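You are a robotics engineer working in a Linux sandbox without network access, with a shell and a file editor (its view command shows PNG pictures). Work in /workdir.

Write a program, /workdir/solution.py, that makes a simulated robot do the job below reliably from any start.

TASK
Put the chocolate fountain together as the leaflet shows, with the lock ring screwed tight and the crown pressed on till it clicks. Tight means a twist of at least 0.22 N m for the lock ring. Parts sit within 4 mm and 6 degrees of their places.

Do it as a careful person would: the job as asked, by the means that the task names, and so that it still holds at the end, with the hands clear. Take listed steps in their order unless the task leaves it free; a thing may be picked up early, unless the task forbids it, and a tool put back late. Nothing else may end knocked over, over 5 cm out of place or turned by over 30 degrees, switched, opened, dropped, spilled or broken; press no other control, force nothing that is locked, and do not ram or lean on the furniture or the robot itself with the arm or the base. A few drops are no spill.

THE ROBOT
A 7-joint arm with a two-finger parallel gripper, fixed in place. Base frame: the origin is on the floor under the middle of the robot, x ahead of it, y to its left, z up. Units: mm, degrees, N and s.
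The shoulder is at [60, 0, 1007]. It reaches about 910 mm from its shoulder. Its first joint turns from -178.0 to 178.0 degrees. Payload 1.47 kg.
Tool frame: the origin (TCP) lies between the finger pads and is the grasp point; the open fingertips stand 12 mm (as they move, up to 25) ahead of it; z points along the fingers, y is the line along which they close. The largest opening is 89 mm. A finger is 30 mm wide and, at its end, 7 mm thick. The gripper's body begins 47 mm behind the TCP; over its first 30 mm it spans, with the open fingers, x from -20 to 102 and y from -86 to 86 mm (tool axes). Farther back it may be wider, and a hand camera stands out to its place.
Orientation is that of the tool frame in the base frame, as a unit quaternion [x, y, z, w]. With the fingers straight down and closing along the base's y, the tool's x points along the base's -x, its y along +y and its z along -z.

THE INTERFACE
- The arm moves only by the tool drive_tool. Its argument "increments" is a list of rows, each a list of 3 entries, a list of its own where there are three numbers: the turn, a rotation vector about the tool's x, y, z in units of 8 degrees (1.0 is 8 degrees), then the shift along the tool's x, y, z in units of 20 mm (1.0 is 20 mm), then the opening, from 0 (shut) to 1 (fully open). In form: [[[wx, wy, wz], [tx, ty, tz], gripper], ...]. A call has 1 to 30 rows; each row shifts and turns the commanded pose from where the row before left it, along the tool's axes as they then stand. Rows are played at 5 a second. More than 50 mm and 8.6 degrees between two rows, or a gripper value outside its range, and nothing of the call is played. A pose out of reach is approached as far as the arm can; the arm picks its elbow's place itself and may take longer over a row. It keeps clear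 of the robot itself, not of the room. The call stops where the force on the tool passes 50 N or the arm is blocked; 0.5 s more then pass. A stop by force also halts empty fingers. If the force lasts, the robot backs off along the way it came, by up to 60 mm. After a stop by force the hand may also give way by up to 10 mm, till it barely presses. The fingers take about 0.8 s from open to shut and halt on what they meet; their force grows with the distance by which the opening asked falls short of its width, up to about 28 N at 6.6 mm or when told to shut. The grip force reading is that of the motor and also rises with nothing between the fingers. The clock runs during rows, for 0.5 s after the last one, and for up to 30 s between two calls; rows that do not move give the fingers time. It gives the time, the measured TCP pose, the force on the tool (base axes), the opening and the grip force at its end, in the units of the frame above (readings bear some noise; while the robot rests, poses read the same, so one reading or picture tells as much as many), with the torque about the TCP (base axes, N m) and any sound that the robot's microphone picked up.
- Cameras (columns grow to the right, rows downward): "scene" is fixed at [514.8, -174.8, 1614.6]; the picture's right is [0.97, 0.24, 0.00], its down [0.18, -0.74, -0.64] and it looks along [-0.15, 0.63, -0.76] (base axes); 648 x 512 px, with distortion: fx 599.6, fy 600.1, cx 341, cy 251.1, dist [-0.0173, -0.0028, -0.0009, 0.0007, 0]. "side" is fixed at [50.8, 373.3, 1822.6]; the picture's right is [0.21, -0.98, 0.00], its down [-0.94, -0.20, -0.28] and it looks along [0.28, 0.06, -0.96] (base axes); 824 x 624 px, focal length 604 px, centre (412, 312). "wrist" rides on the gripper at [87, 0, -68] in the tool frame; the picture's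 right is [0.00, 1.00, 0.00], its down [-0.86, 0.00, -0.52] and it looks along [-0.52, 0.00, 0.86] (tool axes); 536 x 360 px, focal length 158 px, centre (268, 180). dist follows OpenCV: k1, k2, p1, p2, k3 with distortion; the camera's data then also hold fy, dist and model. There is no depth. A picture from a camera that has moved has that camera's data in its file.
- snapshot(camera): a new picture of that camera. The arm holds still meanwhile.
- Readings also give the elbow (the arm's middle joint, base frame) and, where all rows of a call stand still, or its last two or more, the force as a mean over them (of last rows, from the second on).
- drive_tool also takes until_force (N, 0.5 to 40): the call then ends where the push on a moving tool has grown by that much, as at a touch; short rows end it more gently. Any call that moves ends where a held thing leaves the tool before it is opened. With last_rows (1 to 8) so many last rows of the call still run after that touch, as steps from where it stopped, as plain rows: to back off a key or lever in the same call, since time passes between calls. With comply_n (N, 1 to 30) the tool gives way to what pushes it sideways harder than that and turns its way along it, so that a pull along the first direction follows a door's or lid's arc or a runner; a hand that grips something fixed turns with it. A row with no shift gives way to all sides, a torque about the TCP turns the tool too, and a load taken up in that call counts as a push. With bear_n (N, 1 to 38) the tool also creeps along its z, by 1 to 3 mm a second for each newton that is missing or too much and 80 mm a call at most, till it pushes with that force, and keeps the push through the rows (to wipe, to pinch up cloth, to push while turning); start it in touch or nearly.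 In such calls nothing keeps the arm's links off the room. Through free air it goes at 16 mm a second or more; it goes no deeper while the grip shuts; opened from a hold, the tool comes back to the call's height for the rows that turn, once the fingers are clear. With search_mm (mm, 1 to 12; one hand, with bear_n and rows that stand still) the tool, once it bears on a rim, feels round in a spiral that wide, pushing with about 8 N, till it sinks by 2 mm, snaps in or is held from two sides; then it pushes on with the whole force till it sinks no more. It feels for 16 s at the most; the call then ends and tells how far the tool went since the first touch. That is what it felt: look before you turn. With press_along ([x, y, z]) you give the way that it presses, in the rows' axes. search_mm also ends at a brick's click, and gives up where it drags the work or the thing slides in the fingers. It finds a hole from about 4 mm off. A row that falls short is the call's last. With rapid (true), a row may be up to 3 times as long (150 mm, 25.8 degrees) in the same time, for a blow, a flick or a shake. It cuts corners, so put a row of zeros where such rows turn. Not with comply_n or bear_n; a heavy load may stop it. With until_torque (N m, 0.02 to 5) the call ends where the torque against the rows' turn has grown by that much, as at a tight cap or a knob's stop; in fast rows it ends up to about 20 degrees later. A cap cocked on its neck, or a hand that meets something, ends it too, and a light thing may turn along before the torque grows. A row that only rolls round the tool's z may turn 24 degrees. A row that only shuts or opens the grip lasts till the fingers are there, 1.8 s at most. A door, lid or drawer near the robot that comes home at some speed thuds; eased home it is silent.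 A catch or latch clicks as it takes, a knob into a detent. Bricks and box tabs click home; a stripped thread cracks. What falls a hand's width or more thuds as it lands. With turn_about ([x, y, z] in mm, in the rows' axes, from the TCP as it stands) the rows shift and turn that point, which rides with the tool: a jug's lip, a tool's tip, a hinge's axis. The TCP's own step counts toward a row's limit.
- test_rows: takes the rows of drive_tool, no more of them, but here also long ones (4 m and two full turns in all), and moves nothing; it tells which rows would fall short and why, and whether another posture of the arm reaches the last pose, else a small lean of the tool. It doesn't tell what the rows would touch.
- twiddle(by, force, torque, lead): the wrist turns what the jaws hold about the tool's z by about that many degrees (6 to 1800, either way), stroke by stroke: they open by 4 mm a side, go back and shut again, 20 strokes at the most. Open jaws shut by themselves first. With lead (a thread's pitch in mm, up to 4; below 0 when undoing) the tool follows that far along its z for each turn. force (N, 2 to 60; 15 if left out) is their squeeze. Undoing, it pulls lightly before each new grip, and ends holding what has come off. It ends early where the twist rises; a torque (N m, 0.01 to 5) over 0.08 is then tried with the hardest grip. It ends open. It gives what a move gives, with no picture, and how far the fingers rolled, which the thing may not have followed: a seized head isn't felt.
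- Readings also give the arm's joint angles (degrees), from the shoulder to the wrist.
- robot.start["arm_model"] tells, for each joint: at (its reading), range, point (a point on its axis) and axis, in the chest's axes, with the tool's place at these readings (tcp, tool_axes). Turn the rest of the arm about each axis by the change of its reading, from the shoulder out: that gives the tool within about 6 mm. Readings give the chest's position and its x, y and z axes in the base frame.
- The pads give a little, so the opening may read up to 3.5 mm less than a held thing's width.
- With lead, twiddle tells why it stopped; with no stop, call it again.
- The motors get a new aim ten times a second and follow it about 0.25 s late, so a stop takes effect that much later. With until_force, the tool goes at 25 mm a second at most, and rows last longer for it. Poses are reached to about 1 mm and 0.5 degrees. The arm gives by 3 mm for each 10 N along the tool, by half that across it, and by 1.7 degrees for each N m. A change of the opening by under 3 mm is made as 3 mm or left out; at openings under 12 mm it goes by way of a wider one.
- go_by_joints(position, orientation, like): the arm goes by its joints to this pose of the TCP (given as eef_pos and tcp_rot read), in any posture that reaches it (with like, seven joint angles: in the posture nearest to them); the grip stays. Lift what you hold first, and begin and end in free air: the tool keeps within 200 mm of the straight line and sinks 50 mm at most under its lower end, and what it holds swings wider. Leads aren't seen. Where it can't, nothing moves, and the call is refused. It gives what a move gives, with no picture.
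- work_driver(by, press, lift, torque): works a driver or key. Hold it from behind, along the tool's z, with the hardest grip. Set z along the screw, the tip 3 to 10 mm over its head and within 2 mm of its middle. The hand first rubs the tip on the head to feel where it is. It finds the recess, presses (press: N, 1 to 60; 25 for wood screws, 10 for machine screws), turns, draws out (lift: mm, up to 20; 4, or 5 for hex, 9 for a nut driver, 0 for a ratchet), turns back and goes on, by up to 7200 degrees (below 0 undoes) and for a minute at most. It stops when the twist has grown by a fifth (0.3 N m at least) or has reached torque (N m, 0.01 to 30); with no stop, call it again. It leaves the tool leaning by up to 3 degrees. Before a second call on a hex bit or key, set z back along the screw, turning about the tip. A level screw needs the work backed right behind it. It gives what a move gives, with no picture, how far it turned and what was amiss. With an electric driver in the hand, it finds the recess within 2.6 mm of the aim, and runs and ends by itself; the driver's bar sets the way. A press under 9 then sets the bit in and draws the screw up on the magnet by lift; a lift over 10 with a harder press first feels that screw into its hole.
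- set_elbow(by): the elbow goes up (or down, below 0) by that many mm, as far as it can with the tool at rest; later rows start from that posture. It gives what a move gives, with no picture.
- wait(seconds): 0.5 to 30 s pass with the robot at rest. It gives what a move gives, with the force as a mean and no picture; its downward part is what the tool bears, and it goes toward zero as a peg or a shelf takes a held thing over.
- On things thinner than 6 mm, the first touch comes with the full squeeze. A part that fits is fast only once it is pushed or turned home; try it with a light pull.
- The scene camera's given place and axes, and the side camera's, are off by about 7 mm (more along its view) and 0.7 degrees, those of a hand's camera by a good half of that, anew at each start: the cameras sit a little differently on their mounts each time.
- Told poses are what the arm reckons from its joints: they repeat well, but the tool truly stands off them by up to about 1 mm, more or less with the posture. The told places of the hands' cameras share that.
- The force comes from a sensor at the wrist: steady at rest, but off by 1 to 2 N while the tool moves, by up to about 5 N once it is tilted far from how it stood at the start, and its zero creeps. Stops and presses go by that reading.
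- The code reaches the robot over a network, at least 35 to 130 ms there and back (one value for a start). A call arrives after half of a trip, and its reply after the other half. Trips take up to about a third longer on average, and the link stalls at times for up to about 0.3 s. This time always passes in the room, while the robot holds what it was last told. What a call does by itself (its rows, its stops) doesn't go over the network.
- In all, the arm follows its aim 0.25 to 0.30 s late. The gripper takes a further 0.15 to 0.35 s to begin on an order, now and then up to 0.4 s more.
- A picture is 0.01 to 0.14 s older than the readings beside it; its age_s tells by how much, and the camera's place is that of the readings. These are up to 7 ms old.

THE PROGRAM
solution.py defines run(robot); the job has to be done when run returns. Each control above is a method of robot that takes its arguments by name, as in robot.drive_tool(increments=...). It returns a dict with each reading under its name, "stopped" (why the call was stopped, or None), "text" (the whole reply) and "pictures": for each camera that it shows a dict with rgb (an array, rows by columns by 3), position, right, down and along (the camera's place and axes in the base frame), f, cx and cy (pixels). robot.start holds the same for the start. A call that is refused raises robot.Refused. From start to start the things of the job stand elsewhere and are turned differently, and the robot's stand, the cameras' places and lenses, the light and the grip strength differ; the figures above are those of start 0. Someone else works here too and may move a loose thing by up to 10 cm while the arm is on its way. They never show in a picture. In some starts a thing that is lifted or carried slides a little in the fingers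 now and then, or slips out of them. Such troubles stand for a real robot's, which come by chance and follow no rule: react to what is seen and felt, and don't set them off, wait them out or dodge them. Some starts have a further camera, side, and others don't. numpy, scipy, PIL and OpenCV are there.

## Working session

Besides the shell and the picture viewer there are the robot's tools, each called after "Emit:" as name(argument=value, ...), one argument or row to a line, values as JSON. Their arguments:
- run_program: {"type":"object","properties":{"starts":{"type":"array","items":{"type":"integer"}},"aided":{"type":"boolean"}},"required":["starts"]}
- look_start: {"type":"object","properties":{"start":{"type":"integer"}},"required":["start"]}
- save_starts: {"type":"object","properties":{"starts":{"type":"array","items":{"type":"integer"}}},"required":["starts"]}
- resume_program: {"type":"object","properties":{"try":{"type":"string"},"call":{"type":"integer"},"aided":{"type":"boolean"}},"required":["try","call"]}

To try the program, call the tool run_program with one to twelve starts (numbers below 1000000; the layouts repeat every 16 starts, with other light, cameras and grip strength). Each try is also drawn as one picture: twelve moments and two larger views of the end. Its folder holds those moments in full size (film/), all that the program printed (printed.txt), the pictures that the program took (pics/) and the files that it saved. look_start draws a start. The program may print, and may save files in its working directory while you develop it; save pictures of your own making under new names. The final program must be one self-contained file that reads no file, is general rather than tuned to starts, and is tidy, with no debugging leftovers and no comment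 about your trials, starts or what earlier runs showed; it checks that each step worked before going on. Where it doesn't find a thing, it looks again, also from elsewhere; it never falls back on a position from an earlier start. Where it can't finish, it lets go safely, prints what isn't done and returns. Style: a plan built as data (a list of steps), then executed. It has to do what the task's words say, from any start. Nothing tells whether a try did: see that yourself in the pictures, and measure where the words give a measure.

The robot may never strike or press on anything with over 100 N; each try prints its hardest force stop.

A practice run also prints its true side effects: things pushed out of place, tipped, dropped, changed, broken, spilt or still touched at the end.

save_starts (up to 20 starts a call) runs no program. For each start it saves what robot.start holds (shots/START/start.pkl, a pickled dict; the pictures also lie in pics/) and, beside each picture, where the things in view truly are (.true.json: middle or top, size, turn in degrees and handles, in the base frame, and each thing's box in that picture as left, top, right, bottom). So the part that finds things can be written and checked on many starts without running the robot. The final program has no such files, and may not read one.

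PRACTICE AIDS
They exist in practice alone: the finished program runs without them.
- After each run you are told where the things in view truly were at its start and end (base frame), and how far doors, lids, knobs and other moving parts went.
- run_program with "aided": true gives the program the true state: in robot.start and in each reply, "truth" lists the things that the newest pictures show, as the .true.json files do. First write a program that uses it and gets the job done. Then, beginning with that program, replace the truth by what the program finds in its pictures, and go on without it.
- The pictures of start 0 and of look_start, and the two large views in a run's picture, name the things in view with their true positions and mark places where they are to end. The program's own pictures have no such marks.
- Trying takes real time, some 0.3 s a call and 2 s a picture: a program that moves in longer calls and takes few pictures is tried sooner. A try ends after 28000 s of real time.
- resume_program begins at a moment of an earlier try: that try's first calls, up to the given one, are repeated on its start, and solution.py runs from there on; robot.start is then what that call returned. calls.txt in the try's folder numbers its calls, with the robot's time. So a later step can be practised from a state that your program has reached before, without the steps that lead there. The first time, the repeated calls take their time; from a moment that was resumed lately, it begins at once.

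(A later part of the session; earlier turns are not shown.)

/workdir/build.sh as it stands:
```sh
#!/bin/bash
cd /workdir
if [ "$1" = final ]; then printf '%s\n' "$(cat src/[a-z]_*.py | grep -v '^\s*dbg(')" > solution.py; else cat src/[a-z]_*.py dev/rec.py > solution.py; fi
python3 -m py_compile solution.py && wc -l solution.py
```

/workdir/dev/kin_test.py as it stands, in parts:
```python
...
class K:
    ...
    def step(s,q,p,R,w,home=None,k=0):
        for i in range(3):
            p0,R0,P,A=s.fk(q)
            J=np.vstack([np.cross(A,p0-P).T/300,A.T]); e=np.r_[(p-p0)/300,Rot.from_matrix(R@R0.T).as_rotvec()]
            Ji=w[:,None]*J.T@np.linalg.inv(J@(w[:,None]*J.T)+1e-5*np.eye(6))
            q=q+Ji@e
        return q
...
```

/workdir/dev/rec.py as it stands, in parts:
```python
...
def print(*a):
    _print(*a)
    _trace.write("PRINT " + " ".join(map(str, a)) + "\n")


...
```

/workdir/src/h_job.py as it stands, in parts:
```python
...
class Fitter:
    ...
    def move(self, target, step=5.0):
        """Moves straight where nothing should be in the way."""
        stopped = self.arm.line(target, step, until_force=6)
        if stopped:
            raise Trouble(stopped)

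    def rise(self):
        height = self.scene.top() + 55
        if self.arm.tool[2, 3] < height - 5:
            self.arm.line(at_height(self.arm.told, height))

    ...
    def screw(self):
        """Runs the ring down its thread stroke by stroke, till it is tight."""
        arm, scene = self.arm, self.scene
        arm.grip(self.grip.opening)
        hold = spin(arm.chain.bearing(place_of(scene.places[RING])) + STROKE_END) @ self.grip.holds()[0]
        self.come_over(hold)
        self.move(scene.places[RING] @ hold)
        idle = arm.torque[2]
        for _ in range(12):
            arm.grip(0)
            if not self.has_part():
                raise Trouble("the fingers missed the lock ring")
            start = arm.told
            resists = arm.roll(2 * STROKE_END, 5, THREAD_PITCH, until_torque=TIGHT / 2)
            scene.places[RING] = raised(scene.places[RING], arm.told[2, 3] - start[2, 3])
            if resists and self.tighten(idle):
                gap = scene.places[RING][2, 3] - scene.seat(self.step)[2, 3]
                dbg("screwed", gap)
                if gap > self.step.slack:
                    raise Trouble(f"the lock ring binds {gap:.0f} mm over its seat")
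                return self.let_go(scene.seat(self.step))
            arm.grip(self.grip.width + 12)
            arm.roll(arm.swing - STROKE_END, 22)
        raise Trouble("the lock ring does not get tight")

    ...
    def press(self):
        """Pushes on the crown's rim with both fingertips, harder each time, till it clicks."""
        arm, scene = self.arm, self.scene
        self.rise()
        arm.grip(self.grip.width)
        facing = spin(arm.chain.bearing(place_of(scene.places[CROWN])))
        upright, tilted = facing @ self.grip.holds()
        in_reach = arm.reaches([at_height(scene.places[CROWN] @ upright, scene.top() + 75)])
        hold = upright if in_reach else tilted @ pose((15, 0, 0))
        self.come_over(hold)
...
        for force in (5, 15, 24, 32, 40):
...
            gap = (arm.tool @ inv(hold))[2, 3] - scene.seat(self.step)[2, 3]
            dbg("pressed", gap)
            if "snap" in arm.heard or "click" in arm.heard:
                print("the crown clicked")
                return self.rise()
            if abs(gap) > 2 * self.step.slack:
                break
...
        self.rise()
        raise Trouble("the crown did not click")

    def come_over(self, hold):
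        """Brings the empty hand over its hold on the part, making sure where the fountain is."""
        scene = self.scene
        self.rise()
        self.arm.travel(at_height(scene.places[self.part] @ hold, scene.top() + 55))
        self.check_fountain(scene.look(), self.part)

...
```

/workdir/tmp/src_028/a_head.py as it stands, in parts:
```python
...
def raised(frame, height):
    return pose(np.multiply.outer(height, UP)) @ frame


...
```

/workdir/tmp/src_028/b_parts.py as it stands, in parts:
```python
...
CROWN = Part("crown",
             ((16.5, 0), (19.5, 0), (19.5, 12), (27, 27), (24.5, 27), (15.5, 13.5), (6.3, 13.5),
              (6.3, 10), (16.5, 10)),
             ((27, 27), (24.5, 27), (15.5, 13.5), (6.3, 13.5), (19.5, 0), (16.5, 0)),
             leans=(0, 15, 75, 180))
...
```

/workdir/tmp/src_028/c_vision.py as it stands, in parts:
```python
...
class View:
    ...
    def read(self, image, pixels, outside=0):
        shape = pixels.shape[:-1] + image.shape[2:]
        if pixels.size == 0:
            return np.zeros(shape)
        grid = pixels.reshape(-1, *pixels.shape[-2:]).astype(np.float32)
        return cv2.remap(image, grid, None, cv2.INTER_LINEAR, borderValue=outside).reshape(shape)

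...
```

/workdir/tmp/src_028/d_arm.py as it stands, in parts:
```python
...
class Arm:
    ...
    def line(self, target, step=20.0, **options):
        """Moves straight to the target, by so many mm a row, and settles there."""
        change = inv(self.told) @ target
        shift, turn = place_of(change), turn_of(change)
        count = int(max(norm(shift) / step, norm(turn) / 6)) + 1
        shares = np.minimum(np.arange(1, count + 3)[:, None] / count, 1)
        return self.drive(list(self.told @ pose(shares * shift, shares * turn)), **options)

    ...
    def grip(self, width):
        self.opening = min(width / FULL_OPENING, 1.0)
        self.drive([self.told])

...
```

```bash
cd /workdir && ls src && cat src/*arm*.py | head -330
```

```text
a_head.py
b_parts.py
c_vision.py
d_arm.py
e_plan.py
f_scene.py
g_route.py
h_job.py
# --------------------------------------------------------------------------------------- arm

class Chain:
    """The arm's kinematics, for stacks of postures."""

    def __init__(self, start):
        model = start["arm_model"]
        chest = pose(start["chest position"])
        chest[:3, :3] = np.transpose(start["chest axes"])
        self.zero = np.array(model["at"])
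        self.limits = np.array(model["range"])
        self.points = carry(chest, model["point"])
        self.axes = np.array(model["axis"]) @ chest[:3, :3].T
        tool_turn = Rotation.from_matrix(np.transpose(model["tool_axes"])).as_rotvec(degrees=True)
        self.tool = chest @ pose(model["tcp"], tool_turn)
        self.shoulder = self.points[0]

    def forward(self, joints):
        """The tool's pose, and a point and the direction of each joint's axis."""
        links = pose(turn=(joints - self.zero)[..., None] * self.axes)
        links[..., :3, 3] = self.points - (links[..., :3, :3] @ self.points[..., None])[..., 0]
        for i in range(1, 7):
            links[..., i, :, :] = links[..., i - 1, :, :] @ links[..., i, :, :]
        points = (links[..., :3, :3] @ self.points[..., None])[..., 0] + place_of(links)
        axes = (links[..., :3, :3] @ self.axes[..., None])[..., 0]
        return links[..., 6, :, :] @ self.tool, points, axes

    def follow(self, joints, target):
        """The postures that least joint motion leads to on a short way to the target poses."""
        for _ in range(3):
            tool, points, axes = self.forward(joints)
            levers = np.cross(axes, place_of(tool)[:, None] - points) / 300
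            jacobian = np.concatenate([levers, axes], -1)
            error = np.concatenate([np.degrees((place_of(target) - place_of(tool)) / 300),
                                    turn_of(target @ inv(tool))], -1)
            normal = jacobian.transpose(0, 2, 1) @ jacobian + 1e-3 * np.eye(6)
            joints = joints + (jacobian @ np.linalg.solve(normal, error[..., None]))[..., 0]
        return joints

    def bearing(self, point):
        return heading(point - self.shoulder)

    def radius(self, point):
        return norm((point - self.shoulder)[..., :2], axis=-1)

    def point_at(self, radius, bearing, height):
        angle = np.radians(bearing)
        return np.stack(np.broadcast_arrays(self.shoulder[0] + radius * np.cos(angle),
                                            self.shoulder[1] + radius * np.sin(angle), height), -1)

    def between(self, first, last, share):
        """The tool part of the way between two poses, on an arc round the shoulder.

        The camera never passes between the hand and the shoulder, where the last joint ends.
        """
        stances, leans = [], []
        for tool in (first, last):
            point, facing = place_of(tool), heading(tool[..., :3, 1]) + 90
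            bearing = self.bearing(point)
            stances.append(np.stack([self.radius(point), bearing, point[..., 2],
                                     wrapped(facing - bearing)], -1))
            leans.append(spin(-facing) @ pose(turn=turn_of(tool)))
        radius, bearing, height, swing = np.moveaxis(
            (1 - share) * stances[0] + share * stances[1], -1, 0)
        lean = leans[0] @ pose(turn=share * turn_of(inv(leans[0]) @ leans[1]))
        return pose(self.point_at(radius, bearing, height)) @ spin(bearing + swing) @ lean


class Arm:
    """Moves the tool, and keeps its newest readings and the pose that it was last told."""

    def __init__(self, robot):
        self.robot = robot
        self.chain = Chain(robot.start)
        self.heard = ""
        self.note(robot.start)
        self.opening = min(self.width / FULL_OPENING, 1.0)

    def note(self, reply):
        turn = Rotation.from_quat(reply["tcp_rot"]).as_rotvec(degrees=True)
        self.told = self.tool = pose(reply["eef_pos"], turn)
        self.joints = np.array(reply["joint angles"])
        self.force = np.array(reply["ft_force"])
        self.torque = np.array(reply["wrist_torque"])
        self.width = reply["width"]
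        self.heard += str(reply.get("heard") or "")
        return reply

    @property
    def swing(self):
        """How far the camera is turned to the left of straight out from the shoulder."""
        return wrapped(heading(self.tool[:3, 1]) + 90 - self.chain.bearing(place_of(self.tool)))

    def rows(self, poses):
        """The rows that lead through the poses.  The robot takes shifts in tenths of a mm."""
        here, rows = self.told, []
        for target in poses:
            step = inv(here) @ target
            shift, turn = place_of(step).round(1), turn_of(step).round(2)
            here = here @ pose(shift, turn)
            rows.append([(turn / 8).tolist(), (shift / 20).tolist(), self.opening])
        return rows

    def drive(self, poses, **options):
        """Plays one row for each pose; returns why the robot stopped short, if it did."""
        for i in range(0, len(poses), 30):
            batch = poses[i:i + 30]
            stopped = self.note(self.robot.drive_tool(increments=self.rows(batch), **options))["stopped"]
            if stopped:
                return stopped
            lag = inv(batch[-1]) @ self.tool
            if "bear_n" not in options:
                if norm(place_of(lag)) > 15 or norm(turn_of(lag)) > 4:
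                    return "the arm fell short of its aim"
                share = 0.2 if norm(self.force) < 3.5 else 0.0
                self.told = batch[-1] @ pose(share * place_of(lag), share * turn_of(lag))
        return None

    def line(self, target, step=20.0, **options):
        """Moves straight to the target, by so many mm a row, and settles there."""
        change = inv(self.told) @ target
        shift, turn = place_of(change), turn_of(change)
        count = int(max(norm(shift) / step, norm(turn) / 6)) + 1
        shares = np.minimum(np.arange(1, count + 3)[:, None] / count, 1)
        return self.drive(list(self.told @ pose(shares * shift, shares * turn)), **options)

    def travel(self, *targets):
        """Moves through free air by way of the targets, and makes sure that it got there."""
        poses = []
        for first, last in zip([self.told, *targets], targets):
            samples = np.array([self.chain.between(first, last, s) for s in np.linspace(0, 1, 9)])
            steps = inv(samples[:-1]) @ samples[1:]
            rows = max(norm(place_of(steps), axis=1).max() / 35, norm(turn_of(steps), axis=1).max() / 8)
            count = int(8 * rows) + 1
            poses += [self.chain.between(first, last, (i + 1) / count) for i in range(count)]
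        stopped = self.drive(poses + poses[-1:] * 2)
        if stopped:
            raise Trouble(stopped)

    def roll(self, angle, step, pitch=0.0, **options):
        """Turns the tool about its z by so many degrees a row, following a thread of this pitch."""
        angles = np.linspace(0, angle, int(np.ceil(abs(angle) / step)) + 1)[1:]
        return self.drive([self.told @ raised(spin(a), pitch * a / 360) for a in angles], **options)

    def feel_for_hole(self, force):
        """Bears down and feels round in a spiral till what is held sinks in."""
        down = -self.tool[2, :3]
        return self.drive([self.told] * 2, bear_n=force, search_mm=4, press_along=down.tolist())

    def unfold(self, target, bearing, swing):
        """Goes to a pose by the joints, into the plain posture with the elbow up."""
        orientation = Rotation.from_matrix(target[:3, :3]).as_quat().tolist()
        self.note(self.robot.go_by_joints(position=place_of(target).tolist(), orientation=orientation,
                                          like=[float(bearing), -20, 0, 120, 0, 50, -float(swing)]))

    def grip(self, width):
        self.opening = min(width / FULL_OPENING, 1.0)
        self.drive([self.told])

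    def reaches(self, poses):
        return "fall short" not in self.robot.test_rows(increments=self.rows(poses))["text"]
```

```bash
cd /workdir && python3 - <<'EOF'
p='src/h_job.py'
s=open(p).read()
old='''        self.come_over(hold)
        for force in (5, 15, 24, 32, 40):
            self.move(raised(scene.places[CROWN] @ hold, 8))
            arm.grip(self.grip.width)
            arm.line(raised(arm.told, -12 - 0.8 * force), step=2, until_force=force)
'''
new='''        self.come_over(hold)
        over_rim = raised(scene.places[CROWN] @ hold, 8)
        self.move(over_rim)
        for force in (5, 15, 24, 32, 40):
            arm.line(raised(over_rim, -12 - 0.8 * force), step=2, until_force=force)
'''
old2='''            if abs(gap) > 2 * self.step.slack:
                break
        self.rise()
'''
new2='''            if abs(gap) > 2 * self.step.slack:
                break
            arm.line(over_rim, step=5)
        self.rise()
'''
print(s.count(old), s.count(old2))
if s.count(old)==1 and s.count(old2)==1:
    open(p,'w').write(s.replace(old,new).replace(old2,new2))
EOF
grep -n "def press" -A26 src/h_job.py; ls tries 2>/dev/null | tail -5; ls
```

```text
1 1
251:    def press(self):
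252-        """Pushes on the crown's rim with both fingertips, harder each time, till it clicks."""
253-        arm, scene = self.arm, self.scene
254-        self.rise()
255-        arm.grip(self.grip.width)
256-        facing = spin(arm.chain.bearing(place_of(scene.places[CROWN])))
257-        upright, tilted = facing @ self.grip.holds()
258-        in_reach = arm.reaches([at_height(scene.places[CROWN] @ upright, scene.top() + 75)])
259-        hold = upright if in_reach else tilted @ pose((15, 0, 0))
260-        self.come_over(hold)
261-        over_rim = raised(scene.places[CROWN] @ hold, 8)
262-        self.move(over_rim)
263-        for force in (5, 15, 24, 32, 40):
264-            arm.line(raised(over_rim, -12 - 0.8 * force), step=2, until_force=force)
265-            gap = (arm.tool @ inv(hold))[2, 3] - scene.seat(self.step)[2, 3]
266-            dbg("pressed", gap)
267-            if "snap" in arm.heard or "click" in arm.heard:
268-                print("the crown clicked")
269-                return self.rise()
270-            if abs(gap) > 2 * self.step.slack:
271-                break
272-            arm.line(over_rim, step=5)
273-        self.rise()
274-        raise Trouble("the crown did not click")
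275-
276-    def come_over(self, hold):
277-        """Brings the empty hand over its hold on the part, making sure where the fountain is."""
__pycache__
build.sh
dev
exp.sh
pics
runs
sab.sh
shots
solution.py
src
start0
t.sh
tmp
```

```bash
cd /workdir && python3 - <<'EOF'
p='src/h_job.py'
s=open(p).read()
old='''        for force in (5, 15, 24, 32, 40):
            arm.line(raised(over_rim, -12 - 0.8 * force), step=2, until_force=force)
'''
new='''        for force in (5, 15, 24, 32, 40):
            arm.grip(self.grip.width)
            arm.line(raised(arm.told, -12 - 0.8 * force), step=2, until_force=force)
'''
assert s.count(old)==1
open(p,'w').write(s.replace(old,new))
EOF
./build.sh final && grep -n "dbg\|sabot" solution.py; python3 -m pyflakes solution.py 2>/dev/null; cp solution.py tmp/final_030.py; cp -r src tmp/src_030; grep -n "def press" -A26 solution.py
```

```text
1319 solution.py
1253:    def press(self):
1254-        """Pushes on the crown's rim with both fingertips, harder each time, till it clicks."""
1255-        arm, scene = self.arm, self.scene
1256-        self.rise()
1257-        arm.grip(self.grip.width)
1258-        facing = spin(arm.chain.bearing(place_of(scene.places[CROWN])))
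1259-        upright, tilted = facing @ self.grip.holds()
1260-        in_reach = arm.reaches([at_height(scene.places[CROWN] @ upright, scene.top() + 75)])
1261-        hold = upright if in_reach else tilted @ pose((15, 0, 0))
1262-        self.come_over(hold)
1263-        over_rim = raised(scene.places[CROWN] @ hold, 8)
1264-        self.move(over_rim)
1265-        for force in (5, 15, 24, 32, 40):
1266-            arm.grip(self.grip.width)
1267-            arm.line(raised(arm.told, -12 - 0.8 * force), step=2, until_force=force)
1268-            gap = (arm.tool @ inv(hold))[2, 3] - scene.seat(self.step)[2, 3]
1269-            if "snap" in arm.heard or "click" in arm.heard:
1270-                print("the crown clicked")
1271-                return self.rise()
1272-            if abs(gap) > 2 * self.step.slack:
1273-                break
1274-            arm.line(over_rim, step=5)
1275-        self.rise()
1276-        raise Trouble("the crown did not click")
1277-
1278-    def come_over(self, hold):
1279-        """Brings the empty hand over its hold on the part, making sure where the fountain is."""
```

Emit:
run_program(
  starts=[40008,40009,40010,40011,40012,40013,40014,40015,40016,40017,40018,40019],
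  aided=false,
)

```text
start 40008: the program ran to its end; ended at 509 s after 268 calls; force stops 0; side effects: none; picture: runs/030_start40008/film.png
truly, at the start (base frame, mm): chocolate fountain base middle [398.0, 344.0, 804.0], turned -112.0 degrees; fountain basin middle [221.0, 611.0, 782.0], turned -142.0 degrees; fountain tower middle [98.0, 533.0, 828.0], turned -44.0 degrees; auger middle [635.0, 275.0, 841.0], turned -45.0 degrees; large fountain tier middle [700.0, 178.0, 777.0], turned -45.0 degrees; medium fountain tier middle [597.0, 61.0, 777.0], turned -45.0 degrees; small fountain tier middle [539.0, 173.0, 777.0], turned -45.0 degrees; lock ring middle [216.0, 419.0, 769.0], turned -44.0 degrees; fountain crown middle [157.0, 476.0, 774.0], turned -44.0 degrees; fountain tier tray middle [617.0, 152.0, 778.0], turned -45.0 degrees
truly, at the end (base frame, mm): chocolate fountain base middle [398.0, 344.0, 804.0], turned -115.0 degrees; fountain basin middle [398.0, 343.0, 834.0], turned -123.0 degrees; fountain tower middle [398.0, 344.0, 900.0], turned -85.0 degrees; auger middle [399.0, 344.0, 917.0], turned -27.0 degrees; large fountain tier middle [398.0, 344.0, 869.0], turned 14.0 degrees; medium fountain tier middle [398.0, 344.0, 901.0], turned -6.0 degrees; small fountain tier middle [399.0, 344.0, 933.0], turned -20.0 degrees; lock ring middle [398.0, 344.0, 825.0], turned -76.0 degrees; fountain crown middle [398.0, 344.0, 970.0], turned -78.0 degrees; fountain tier tray middle [617.0, 152.0, 778.0], turned -45.0 degrees
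lock ring tightened with 0.62 N m
the crown clicked
the fountain is put together

start 40009: the program ran to its end; ended at 685 s after 345 calls; force stops 0; side effects: none; picture: runs/030_start40009/film.png
truly, at the start (base frame, mm): chocolate fountain base middle [378.0, 465.0, 804.0], turned 0.0 degrees; fountain basin middle [215.0, 632.0, 782.0], turned -157.0 degrees; fountain tower middle [17.0, 602.0, 828.0], turned -44.0 degrees; auger middle [539.0, 367.0, 841.0], turned -47.0 degrees; large fountain tier middle [601.0, 268.0, 777.0], turned -47.0 degrees; medium fountain tier middle [494.0, 154.0, 777.0], turned -47.0 degrees; small fountain tier middle [440.0, 267.0, 777.0], turned -47.0 degrees; lock ring middle [136.0, 489.0, 769.0], turned -44.0 degrees; fountain crown middle [76.0, 546.0, 774.0], turned -44.0 degrees; fountain tier tray middle [517.0, 244.0, 778.0], turned -47.0 degrees
truly, at the end (base frame, mm): chocolate fountain base middle [377.0, 465.0, 804.0], turned -5.0 degrees; fountain basin middle [377.0, 466.0, 834.0], turned 153.0 degrees; fountain tower middle [378.0, 466.0, 900.0], turned -82.0 degrees; auger middle [377.0, 465.0, 917.0], turned -28.0 degrees; large fountain tier middle [378.0, 466.0, 869.0], turned -16.0 degrees; medium fountain tier middle [377.0, 466.0, 901.0], turned -26.0 degrees; small fountain tier middle [378.0, 466.0, 933.0], turned -33.0 degrees; lock ring middle [377.0, 466.0, 825.0], turned -78.0 degrees; fountain crown middle [378.0, 466.0, 970.0], turned -83.0 degrees; fountain tier tray middle [517.0, 244.0, 778.0], turned -47.0 degrees
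lock ring tightened with 0.56 N m
trouble: stopped in row 4: the held thing left the tool; the commanded pose is now the measured one
trouble: the crown is not where it was
the crown clicked
the fountain is put together

start 40010: the program ran to its end; ended at 534 s after 279 calls; force stops 0; side effects: none; picture: runs/030_start40010/film.png
truly, at the start (base frame, mm): chocolate fountain base middle [323.0, 526.0, 804.0], turned -179.0 degrees; fountain basin middle [137.0, 768.0, 782.0], turned -145.0 degrees; fountain tower middle [9.0, 677.0, 828.0], turned -45.0 degrees; auger middle [593.0, 423.0, 841.0], turned -53.0 degrees; large fountain tier middle [644.0, 318.0, 777.0], turned -53.0 degrees; medium fountain tier middle [526.0, 216.0, 777.0], turned -53.0 degrees; small fountain tier middle [484.0, 335.0, 777.0], turned -53.0 degrees; lock ring middle [125.0, 561.0, 769.0], turned -45.0 degrees; fountain crown middle [67.0, 619.0, 774.0], turned -45.0 degrees; fountain basin tray middle [145.0, 696.0, 763.0], turned -45.0 degrees
truly, at the end (base frame, mm): chocolate fountain base middle [322.0, 526.0, 804.0], turned -180.0 degrees; fountain basin middle [322.0, 526.0, 834.0], turned -141.0 degrees; fountain tower middle [322.0, 526.0, 900.0], turned -76.0 degrees; auger middle [322.0, 526.0, 917.0], turned -2.0 degrees; large fountain tier middle [322.0, 527.0, 869.0], turned -3.0 degrees; medium fountain tier middle [323.0, 526.0, 901.0], turned -29.0 degrees; small fountain tier middle [323.0, 526.0, 933.0], turned -43.0 degrees; lock ring middle [322.0, 526.0, 825.0], turned -71.0 degrees; fountain crown middle [322.0, 526.0, 970.0], turned -70.0 degrees; fountain tier tray middle [558.0, 303.0, 778.0], turned -53.0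 degrees
lock ring tightened with 0.64 N m
the crown clicked
the fountain is put together

start 40011: the program ran to its end; ended at 549 s after 287 calls; force stops 0; side effects: none; picture: runs/030_start40011/film.png
truly, at the start (base frame, mm): chocolate fountain base middle [332.0, 354.0, 804.0], turned -174.0 degrees; fountain basin middle [200.0, 543.0, 782.0], turned 136.0 degrees; fountain tower middle [14.0, 547.0, 828.0], turned -48.0 degrees; auger middle [546.0, 266.0, 841.0], turned -34.0 degrees; large fountain tier middle [629.0, 183.0, 777.0], turned -34.0 degrees; medium fountain tier middle [549.0, 48.0, 777.0], turned -34.0 degrees; small fountain tier middle [472.0, 147.0, 777.0], turned -34.0 degrees; lock ring middle [123.0, 425.0, 769.0], turned -48.0 degrees; fountain crown middle [68.0, 486.0, 774.0], turned -48.0 degrees; fountain tier tray middle [552.0, 141.0, 778.0], turned -34.0 degrees; chocolate fountain leaflet middle [568.0, 562.0, 888.0], turned -43.0 degrees
truly, at the end (base frame, mm): chocolate fountain base middle [331.0, 354.0, 804.0], turned -177.0 degrees; fountain basin middle [331.0, 353.0, 834.0], turned 132.0 degrees; fountain tower middle [331.0, 354.0, 900.0], turned -115.0 degrees; auger middle [332.0, 354.0, 917.0], turned -10.0 degrees; large fountain tier middle [331.0, 354.0, 869.0], turned 16.0 degrees; medium fountain tier middle [332.0, 354.0, 901.0], turned 13.0 degrees; small fountain tier middle [332.0, 354.0, 933.0], turned -1.0 degrees; lock ring middle [331.0, 353.0, 825.0], turned -85.0 degrees; fountain crown middle [331.0, 354.0, 970.0], turned -84.0 degrees; fountain tier tray middle [552.0, 141.0, 778.0], turned -34.0 degrees
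lock ring tightened with 0.54 N m
the crown clicked
the fountain is put together

start 40012: the program ran to its end; ended at 616 s after 302 calls; force stops 0; side effects: none; picture: runs/030_start40012/film.png
truly, at the start (base frame, mm): chocolate fountain base middle [493.0, -66.0, 804.0], turned 50.0 degrees; fountain basin middle [493.0, 276.0, 782.0], turned -86.0 degrees; fountain tower middle [324.0, 347.0, 828.0], turned -86.0 degrees; auger middle [554.0, -269.0, 841.0], turned -90.0 degrees; large fountain tier middle [532.0, -384.0, 777.0], turned -90.0 degrees; medium fountain tier middle [376.0, -394.0, 777.0], turned -90.0 degrees; small fountain tier middle [414.0, -274.0, 777.0], turned -90.0 degrees; lock ring middle [334.0, 183.0, 769.0], turned -86.0 degrees; fountain crown middle [329.0, 265.0, 774.0], turned -86.0 degrees; fountain basin tray middle [438.0, 272.0, 763.0], turned -86.0 degrees
truly, at the end (base frame, mm): chocolate fountain base middle [493.0, -65.0, 804.0], turned 49.0 degrees; fountain basin middle [493.0, -66.0, 834.0], turned -105.0 degrees; fountain tower middle [493.0, -65.0, 900.0], turned -145.0 degrees; auger middle [493.0, -66.0, 917.0], turned -70.0 degrees; large fountain tier middle [492.0, -64.0, 869.0], turned -58.0 degrees; medium fountain tier middle [493.0, -65.0, 901.0], turned -33.0 degrees; small fountain tier middle [493.0, -65.0, 933.0], turned -61.0 degrees; lock ring middle [493.0, -65.0, 825.0], turned -111.0 degrees; fountain crown middle [493.0, -65.0, 970.0], turned -126.0 degrees; fountain tier tray middle [454.0, -344.0, 778.0], turned -90.0 degrees
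lock ring tightened with 0.66 N m
trouble: the crown is not where it was
the crown clicked
the fountain is put together

start 40013: the program ran to its end; ended at 197 s after 128 calls; force stops 0; side effects: none; picture: runs/030_start40013/film.png
truly, at the start (base frame, mm): chocolate fountain base middle [377.0, 487.0, 804.0], turned -83.0 degrees; fountain basin middle [163.0, 689.0, 782.0], turned -48.0 degrees; fountain tower middle [-15.0, 641.0, 828.0], turned -48.0 degrees; auger middle [567.0, 350.0, 841.0], turned -43.0 degrees; large fountain tier middle [636.0, 255.0, 777.0], turned -43.0 degrees; medium fountain tier middle [537.0, 134.0, 777.0], turned -43.0 degrees; small fountain tier middle [475.0, 244.0, 777.0], turned -43.0 degrees; lock ring middle [94.0, 518.0, 769.0], turned -48.0 degrees; fountain crown middle [40.0, 579.0, 774.0], turned -48.0 degrees
truly, at the end (base frame, mm): chocolate fountain base middle [377.0, 487.0, 804.0], turned -83.0 degrees; fountain basin middle [163.0, 689.0, 782.0], turned -48.0 degrees; fountain tower middle [-15.0, 641.0, 828.0], turned -48.0 degrees; auger middle [567.0, 350.0, 841.0], turned -43.0 degrees; large fountain tier middle [636.0, 255.0, 777.0], turned -43.0 degrees; medium fountain tier middle [537.0, 134.0, 777.0], turned -43.0 degrees; small fountain tier middle [475.0, 244.0, 777.0], turned -43.0 degrees; lock ring middle [94.0, 518.0, 769.0], turned -48.0 degrees; fountain crown middle [40.0, 579.0, 774.0], turned -48.0 degrees
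trouble: the arm fell short of its aim
trouble: the arm fell short of its aim
trouble: the arm fell short of its aim
trouble: the arm fell short of its aim
trouble: the arm fell short of its aim
trouble: the arm fell short of its aim
trouble: the arm fell short of its aim
trouble: the arm fell short of its aim
not done: place the basin, place the lock ring, screw the lock ring, place the tower, place the auger, place the large tier, place the medium tier, place the small tier, place the crown, press the crown

start 40014: the program ran to its end; ended at 621 s after 302 calls; force stops 0; side effects: none; picture: runs/030_start40014/film.png
truly, at the start (base frame, mm): chocolate fountain base middle [378.0, 461.0, 804.0], turned -80.0 degrees; fountain basin middle [169.0, 684.0, 782.0], turned -55.0 degrees; fountain tower middle [-13.0, 658.0, 828.0], turned -55.0 degrees; auger middle [556.0, 357.0, 841.0], turned -43.0 degrees; large fountain tier middle [625.0, 262.0, 777.0], turned -43.0 degrees; medium fountain tier middle [525.0, 142.0, 777.0], turned -43.0 degrees; small fountain tier middle [464.0, 252.0, 777.0], turned -43.0 degrees; lock ring middle [80.0, 522.0, 769.0], turned -55.0 degrees; fountain crown middle [33.0, 590.0, 774.0], turned -55.0 degrees; fountain basin tray middle [124.0, 652.0, 763.0], turned -55.0 degrees
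truly, at the end (base frame, mm): chocolate fountain base middle [377.0, 460.0, 804.0], turned -83.0 degrees; fountain basin middle [378.0, 461.0, 834.0], turned -86.0 degrees; fountain tower middle [378.0, 461.0, 900.0], turned -96.0 degrees; auger middle [378.0, 460.0, 917.0], turned -23.0 degrees; large fountain tier middle [378.0, 461.0, 869.0], turned 2.0 degrees; medium fountain tier middle [378.0, 461.0, 901.0], turned -5.0 degrees; small fountain tier middle [378.0, 460.0, 933.0], turned -36.0 degrees; lock ring middle [377.0, 460.0, 825.0], turned -95.0 degrees; fountain crown middle [378.0, 461.0, 970.0], turned -93.0 degrees; fountain tier tray middle [542.0, 233.0, 778.0], turned -43.0 degrees
trouble: the lock ring is not where it was
lock ring tightened with 0.46 N m
the crown clicked
the fountain is put together

start 40015: the program ran to its end; ended at 554 s after 320 calls; force stops 0; side effects: none; picture: runs/030_start40015/film.png
truly, at the start (base frame, mm): chocolate fountain base middle [374.0, 549.0, 804.0], turned -24.0 degrees; fountain basin middle [211.0, 707.0, 782.0], turned 139.0 degrees; fountain tower middle [18.0, 676.0, 828.0], turned -47.0 degrees; auger middle [592.0, 417.0, 841.0], turned -53.0 degrees; large fountain tier middle [644.0, 312.0, 777.0], turned -53.0 degrees; medium fountain tier middle [526.0, 210.0, 777.0], turned -53.0 degrees; small fountain tier middle [483.0, 328.0, 777.0], turned -53.0 degrees; lock ring middle [129.0, 555.0, 769.0], turned -47.0 degrees; fountain crown middle [74.0, 616.0, 774.0], turned -47.0 degrees; fountain tier tray middle [557.0, 297.0, 778.0], turned -53.0 degrees
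truly, at the end (base frame, mm): chocolate fountain base middle [374.0, 549.0, 804.0], turned -29.0 degrees; fountain basin middle [374.0, 550.0, 834.0], turned 92.0 degrees; fountain tower middle [375.0, 550.0, 900.0], turned -80.0 degrees; auger middle [413.0, 443.0, 766.0], turned -81.0 degrees; large fountain tier middle [644.0, 312.0, 777.0], turned -53.0 degrees; medium fountain tier middle [526.0, 210.0, 777.0], turned -53.0 degrees; small fountain tier middle [483.0, 328.0, 777.0], turned -53.0 degrees; lock ring middle [374.0, 550.0, 825.0], turned -72.0 degrees; fountain crown middle [74.0, 616.0, 774.0], turned -47.0 degrees; fountain tier tray middle [557.0, 297.0, 778.0], turned -53.0 degrees
lock ring tightened with 0.65 N m
trouble: the tower is not where it was
trouble: stopped in row 5: the held thing left the tool; the commanded pose is now the measured one
trouble: the auger is not to be seen
trouble: the auger is not to be seen
trouble: the auger is not to be seen
trouble: the auger is not to be seen
trouble: the auger is not to be seen
trouble: the auger is not to be seen
trouble: the auger is not to be seen
not done: place the auger, place the large tier, place the medium tier, place the small tier, place the crown, press the crown

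start 40016: the program ran to its end; ended at 593 s after 313 calls; force stops 0; side effects: none; picture: runs/030_start40016/film.png
truly, at the start (base frame, mm): chocolate fountain base middle [479.0, 516.0, 804.0], turned -164.0 degrees; fountain basin middle [243.0, 753.0, 782.0], turned 31.0 degrees; fountain tower middle [122.0, 639.0, 828.0], turned -38.0 degrees; auger middle [640.0, 420.0, 841.0], turned -47.0 degrees; large fountain tier middle [702.0, 321.0, 777.0], turned -47.0 degrees; medium fountain tier middle [594.0, 208.0, 777.0], turned -47.0 degrees; small fountain tier middle [541.0, 322.0, 777.0], turned -47.0 degrees; lock ring middle [252.0, 539.0, 769.0], turned -38.0 degrees; fountain crown middle [187.0, 589.0, 774.0], turned -38.0 degrees
truly, at the end (base frame, mm): chocolate fountain base middle [479.0, 516.0, 804.0], turned -167.0 degrees; fountain basin middle [480.0, 516.0, 834.0], turned 4.0 degrees; fountain tower middle [479.0, 516.0, 900.0], turned -96.0 degrees; auger middle [479.0, 516.0, 917.0], turned -31.0 degrees; large fountain tier middle [479.0, 516.0, 869.0], turned -23.0 degrees; medium fountain tier middle [479.0, 517.0, 901.0], turned -32.0 degrees; small fountain tier middle [479.0, 517.0, 933.0], turned -40.0 degrees; lock ring middle [479.0, 516.0, 825.0], turned -88.0 degrees; fountain crown middle [479.0, 516.0, 970.0], turned -89.0 degrees; fountain tier tray middle [618.0, 297.0, 778.0], turned -47.0 degrees
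lock ring tightened with 0.53 N m
trouble: the small tier is not where it was
the crown clicked
the fountain is put together

start 40017: the program ran to its end; ended at 538 s after 274 calls; force stops 0; side effects: none; picture: runs/030_start40017/film.png
truly, at the start (base frame, mm): chocolate fountain base middle [458.0, 88.0, 804.0], turned -42.0 degrees; fountain basin middle [501.0, 374.0, 782.0], turned -103.0 degrees; fountain tower middle [359.0, 491.0, 828.0], turned -103.0 degrees; auger middle [547.0, -132.0, 841.0], turned -96.0 degrees; large fountain tier middle [513.0, -244.0, 777.0], turned -96.0 degrees; medium fountain tier middle [357.0, -237.0, 777.0], turned -96.0 degrees; small fountain tier middle [408.0, -122.0, 777.0], turned -96.0 degrees; lock ring middle [322.0, 331.0, 769.0], turned -103.0 degrees; fountain crown middle [340.0, 411.0, 774.0], turned -103.0 degrees; fountain tier tray middle [440.0, -195.0, 778.0], turned -96.0 degrees; chocolate fountain leaflet middle [760.0, 100.0, 888.0], turned -90.0 degrees
truly, at the end (base frame, mm): chocolate fountain base middle [457.0, 88.0, 804.0], turned -42.0 degrees; fountain basin middle [459.0, 88.0, 834.0], turned -82.0 degrees; fountain tower middle [458.0, 88.0, 900.0], turned -150.0 degrees; auger middle [458.0, 87.0, 917.0], turned -69.0 degrees; large fountain tier middle [458.0, 88.0, 869.0], turned -53.0 degrees; medium fountain tier middle [458.0, 87.0, 901.0], turned -45.0 degrees; small fountain tier middle [458.0, 87.0, 933.0], turned -64.0 degrees; lock ring middle [458.0, 88.0, 825.0], turned -147.0 degrees; fountain crown middle [458.0, 88.0, 970.0], turned -143.0 degrees; fountain tier tray middle [440.0, -195.0, 778.0], turned -96.0 degrees
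lock ring tightened with 0.54 N m
the crown clicked
the fountain is put together

start 40018: the program ran to its end; ended at 521 s after 270 calls; force stops 0; side effects: none; picture: runs/030_start40018/film.png
truly, at the start (base frame, mm): chocolate fountain base middle [458.0, 81.0, 804.0], turned 118.0 degrees; fountain basin middle [502.0, 409.0, 782.0], turned 2.0 degrees; fountain tower middle [338.0, 434.0, 828.0], turned -87.0 degrees; auger middle [551.0, -136.0, 841.0], turned -95.0 degrees; large fountain tier middle [519.0, -249.0, 777.0], turned -95.0 degrees; medium fountain tier middle [363.0, -244.0, 777.0], turned -95.0 degrees; small fountain tier middle [412.0, -128.0, 777.0], turned -95.0 degrees; lock ring middle [345.0, 270.0, 769.0], turned -87.0 degrees; fountain crown middle [341.0, 352.0, 774.0], turned -87.0 degrees; fountain tier tray middle [445.0, -201.0, 778.0], turned -95.0 degrees
truly, at the end (base frame, mm): chocolate fountain base middle [457.0, 81.0, 804.0], turned 116.0 degrees; fountain basin middle [456.0, 80.0, 834.0], turned 22.0 degrees; fountain tower middle [457.0, 81.0, 900.0], turned -132.0 degrees; auger middle [457.0, 80.0, 917.0], turned -68.0 degrees; large fountain tier middle [457.0, 81.0, 869.0], turned -52.0 degrees; medium fountain tier middle [457.0, 81.0, 901.0], turned -46.0 degrees; small fountain tier middle [457.0, 81.0, 933.0], turned -64.0 degrees; lock ring middle [457.0, 81.0, 825.0], turned -102.0 degrees; fountain crown middle [457.0, 81.0, 970.0], turned -127.0 degrees; fountain tier tray middle [445.0, -201.0, 778.0], turned -95.0 degrees
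lock ring tightened with 0.62 N m
the crown clicked
the fountain is put together

start 40019: the program ran to its end; ended at 529 s after 271 calls; force stops 0; side effects: none; picture: runs/030_start40019/film.png
truly, at the start (base frame, mm): chocolate fountain base middle [395.0, 341.0, 804.0], turned -98.0 degrees; fountain basin middle [220.0, 552.0, 782.0], turned -38.0 degrees; fountain tower middle [54.0, 472.0, 828.0], turned -38.0 degrees; auger middle [574.0, 255.0, 841.0], turned -35.0 degrees; large fountain tier middle [656.0, 172.0, 777.0], turned -35.0 degrees; medium fountain tier middle [575.0, 38.0, 777.0], turned -35.0 degrees; small fountain tier middle [498.0, 137.0, 777.0], turned -35.0 degrees; lock ring middle [184.0, 372.0, 769.0], turned -38.0 degrees; fountain crown middle [119.0, 422.0, 774.0], turned -38.0 degrees; fountain tier tray middle [579.0, 130.0, 778.0], turned -35.0 degrees
truly, at the end (base frame, mm): chocolate fountain base middle [394.0, 342.0, 804.0], turned -99.0 degrees; fountain basin middle [394.0, 342.0, 834.0], turned -15.0 degrees; fountain tower middle [394.0, 342.0, 900.0], turned -82.0 degrees; auger middle [395.0, 341.0, 917.0], turned -15.0 degrees; large fountain tier middle [394.0, 341.0, 869.0], turned 10.0 degrees; medium fountain tier middle [394.0, 342.0, 901.0], turned 7.0 degrees; small fountain tier middle [395.0, 341.0, 933.0], turned -10.0 degrees; lock ring middle [395.0, 342.0, 825.0], turned -71.0 degrees; fountain crown middle [394.0, 342.0, 970.0], turned -72.0 degrees; fountain tier tray middle [579.0, 130.0, 778.0], turned -35.0 degrees
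lock ring tightened with 0.65 N m
the crown clicked
the fountain is put together
```

View /workdir/runs/030_start40013/film.png

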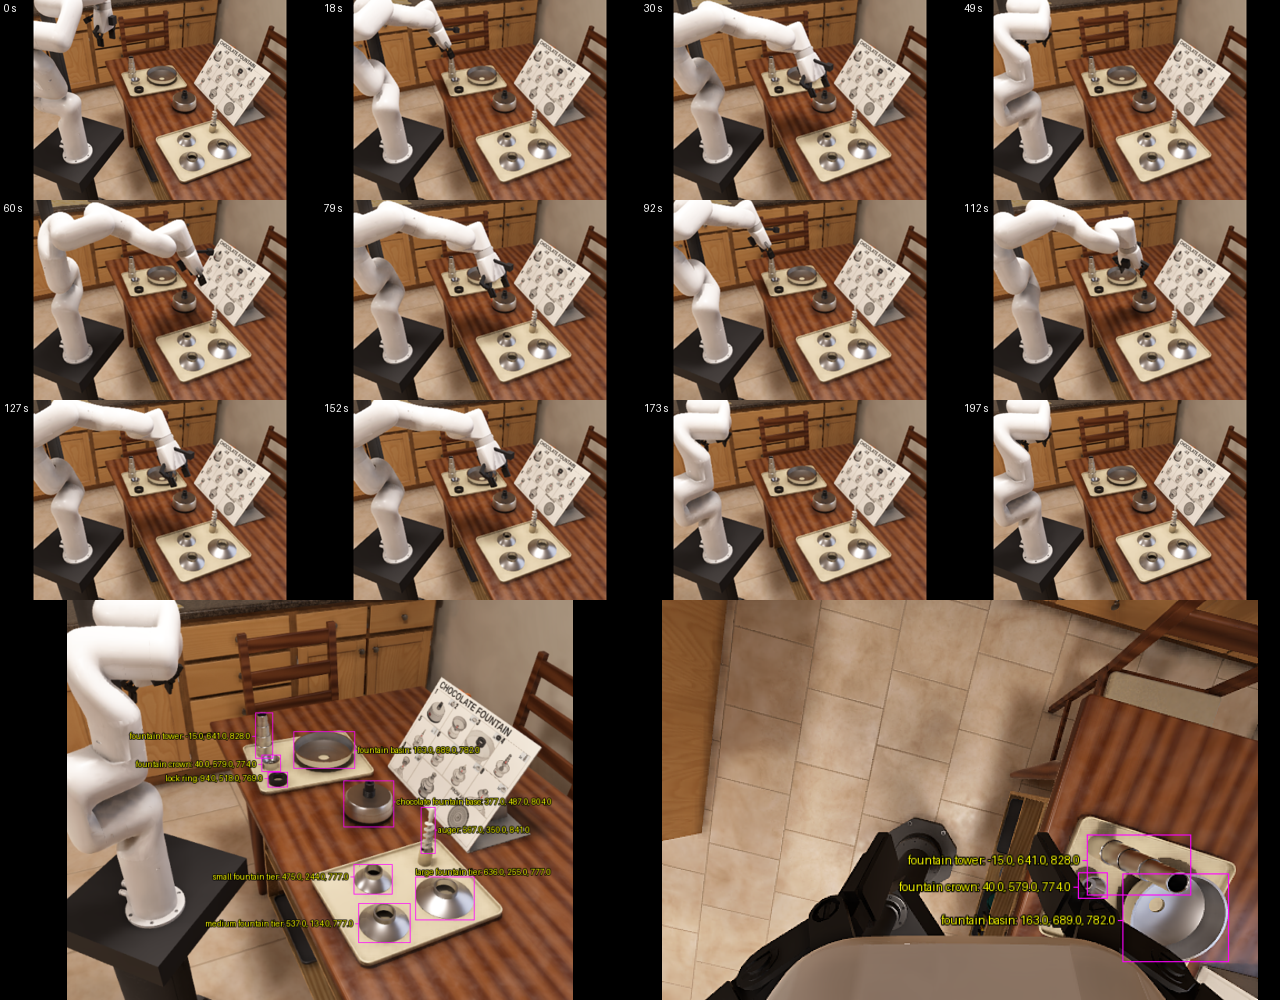

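View /workdir/runs/030_start40015/film.png

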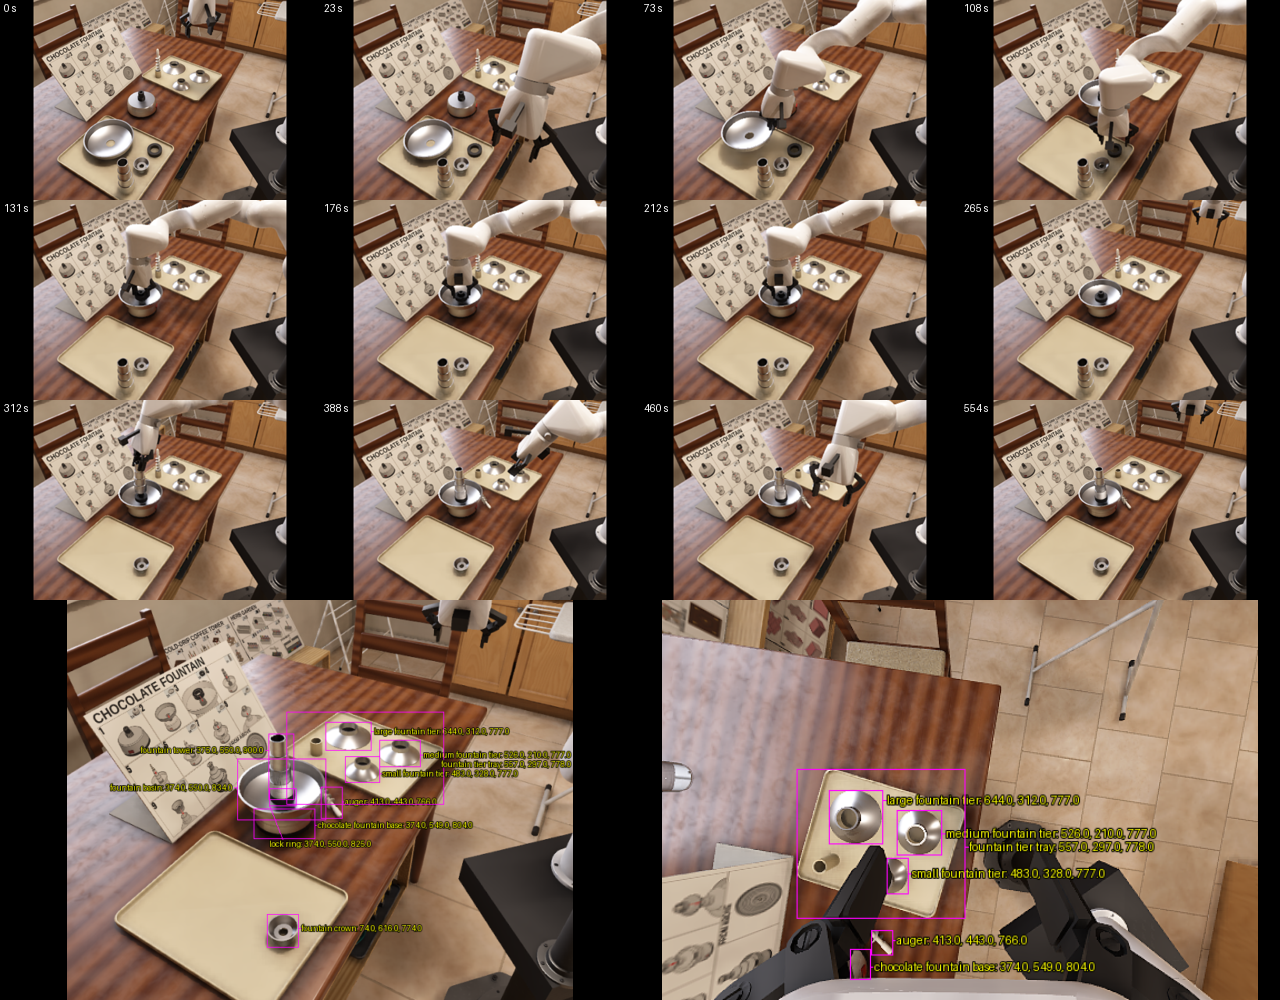

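```bash
cd /workdir; ls runs/030_start40013 runs/030_start40013/pics | head -60; cut -c1-260 runs/030_start40013/calls.txt | head -60
```

```text
runs/030_start40013:
calls.txt
film
film.png
pics
printed.txt
solution.py

runs/030_start40013/pics:
000_scene.json
000_scene.png
000_side.json
000_side.png
000_wrist.json
000_wrist.png
004_wrist.json
004_wrist.png
006_wrist.json
006_wrist.png
009_wrist.json
009_wrist.png
011_wrist.json
011_wrist.png
013_wrist.json
013_wrist.png
016_wrist.json
016_wrist.png
018_wrist.json
018_wrist.png
024_wrist.json
024_wrist.png
026_wrist.json
026_wrist.png
029_wrist.json
029_wrist.png
031_wrist.json
031_wrist.png
033_wrist.json
033_wrist.png
036_wrist.json
036_wrist.png
038_wrist.json
038_wrist.png
044_wrist.json
044_wrist.png
046_wrist.json
046_wrist.png
049_wrist.json
049_wrist.png
051_wrist.json
051_wrist.png
053_wrist.json
053_wrist.png
056_wrist.json
056_wrist.png
058_wrist.json
058_wrist.png
064_wrist.json
064_wrist.png
066_wrist.json
1 3.8 s go_by_joints
2 5.4 s drive_tool
3 5.5 s snapshot
4 7.9 s drive_tool
5 8.0 s snapshot
6 10.7 s drive_tool
7 10.9 s snapshot
8 13.2 s drive_tool
9 13.3 s snapshot
10 15.5 s drive_tool
11 15.6 s snapshot
12 18.1 s drive_tool
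13 18.3 s snapshot
14 20.6 s drive_tool
15 20.7 s snapshot
16 24.7 s drive_tool
17 28.4 s go_by_joints
18 29.9 s drive_tool
19 30.1 s snapshot
20 32.4 s drive_tool
21 32.5 s snapshot
22 35.2 s drive_tool
23 35.4 s snapshot
24 37.7 s drive_tool
25 37.8 s snapshot
26 39.9 s drive_tool
27 40.1 s snapshot
28 42.6 s drive_tool
29 42.8 s snapshot
30 45.1 s drive_tool
31 45.2 s snapshot
32 49.3 s drive_tool
33 53.0 s go_by_joints
34 54.4 s drive_tool
35 54.6 s snapshot
36 56.9 s drive_tool
37 57.1 s snapshot
38 59.8 s drive_tool
39 59.9 s snapshot
40 62.3 s drive_tool
41 62.4 s snapshot
42 64.5 s drive_tool
43 64.7 s snapshot
44 67.2 s drive_tool
45 67.4 s snapshot
46 69.7 s drive_tool
47 69.8 s snapshot
48 74.0 s drive_tool
49 77.7 s go_by_joints
50 79.2 s drive_tool
51 79.3 s snapshot
52 81.7 s drive_tool
53 81.8 s snapshot
54 84.5 s drive_tool
55 84.7 s snapshot
56 87.0 s drive_tool
57 87.1 s snapshot
58 89.2 s drive_tool
59 89.4 s snapshot
60 91.8 s drive_tool
```

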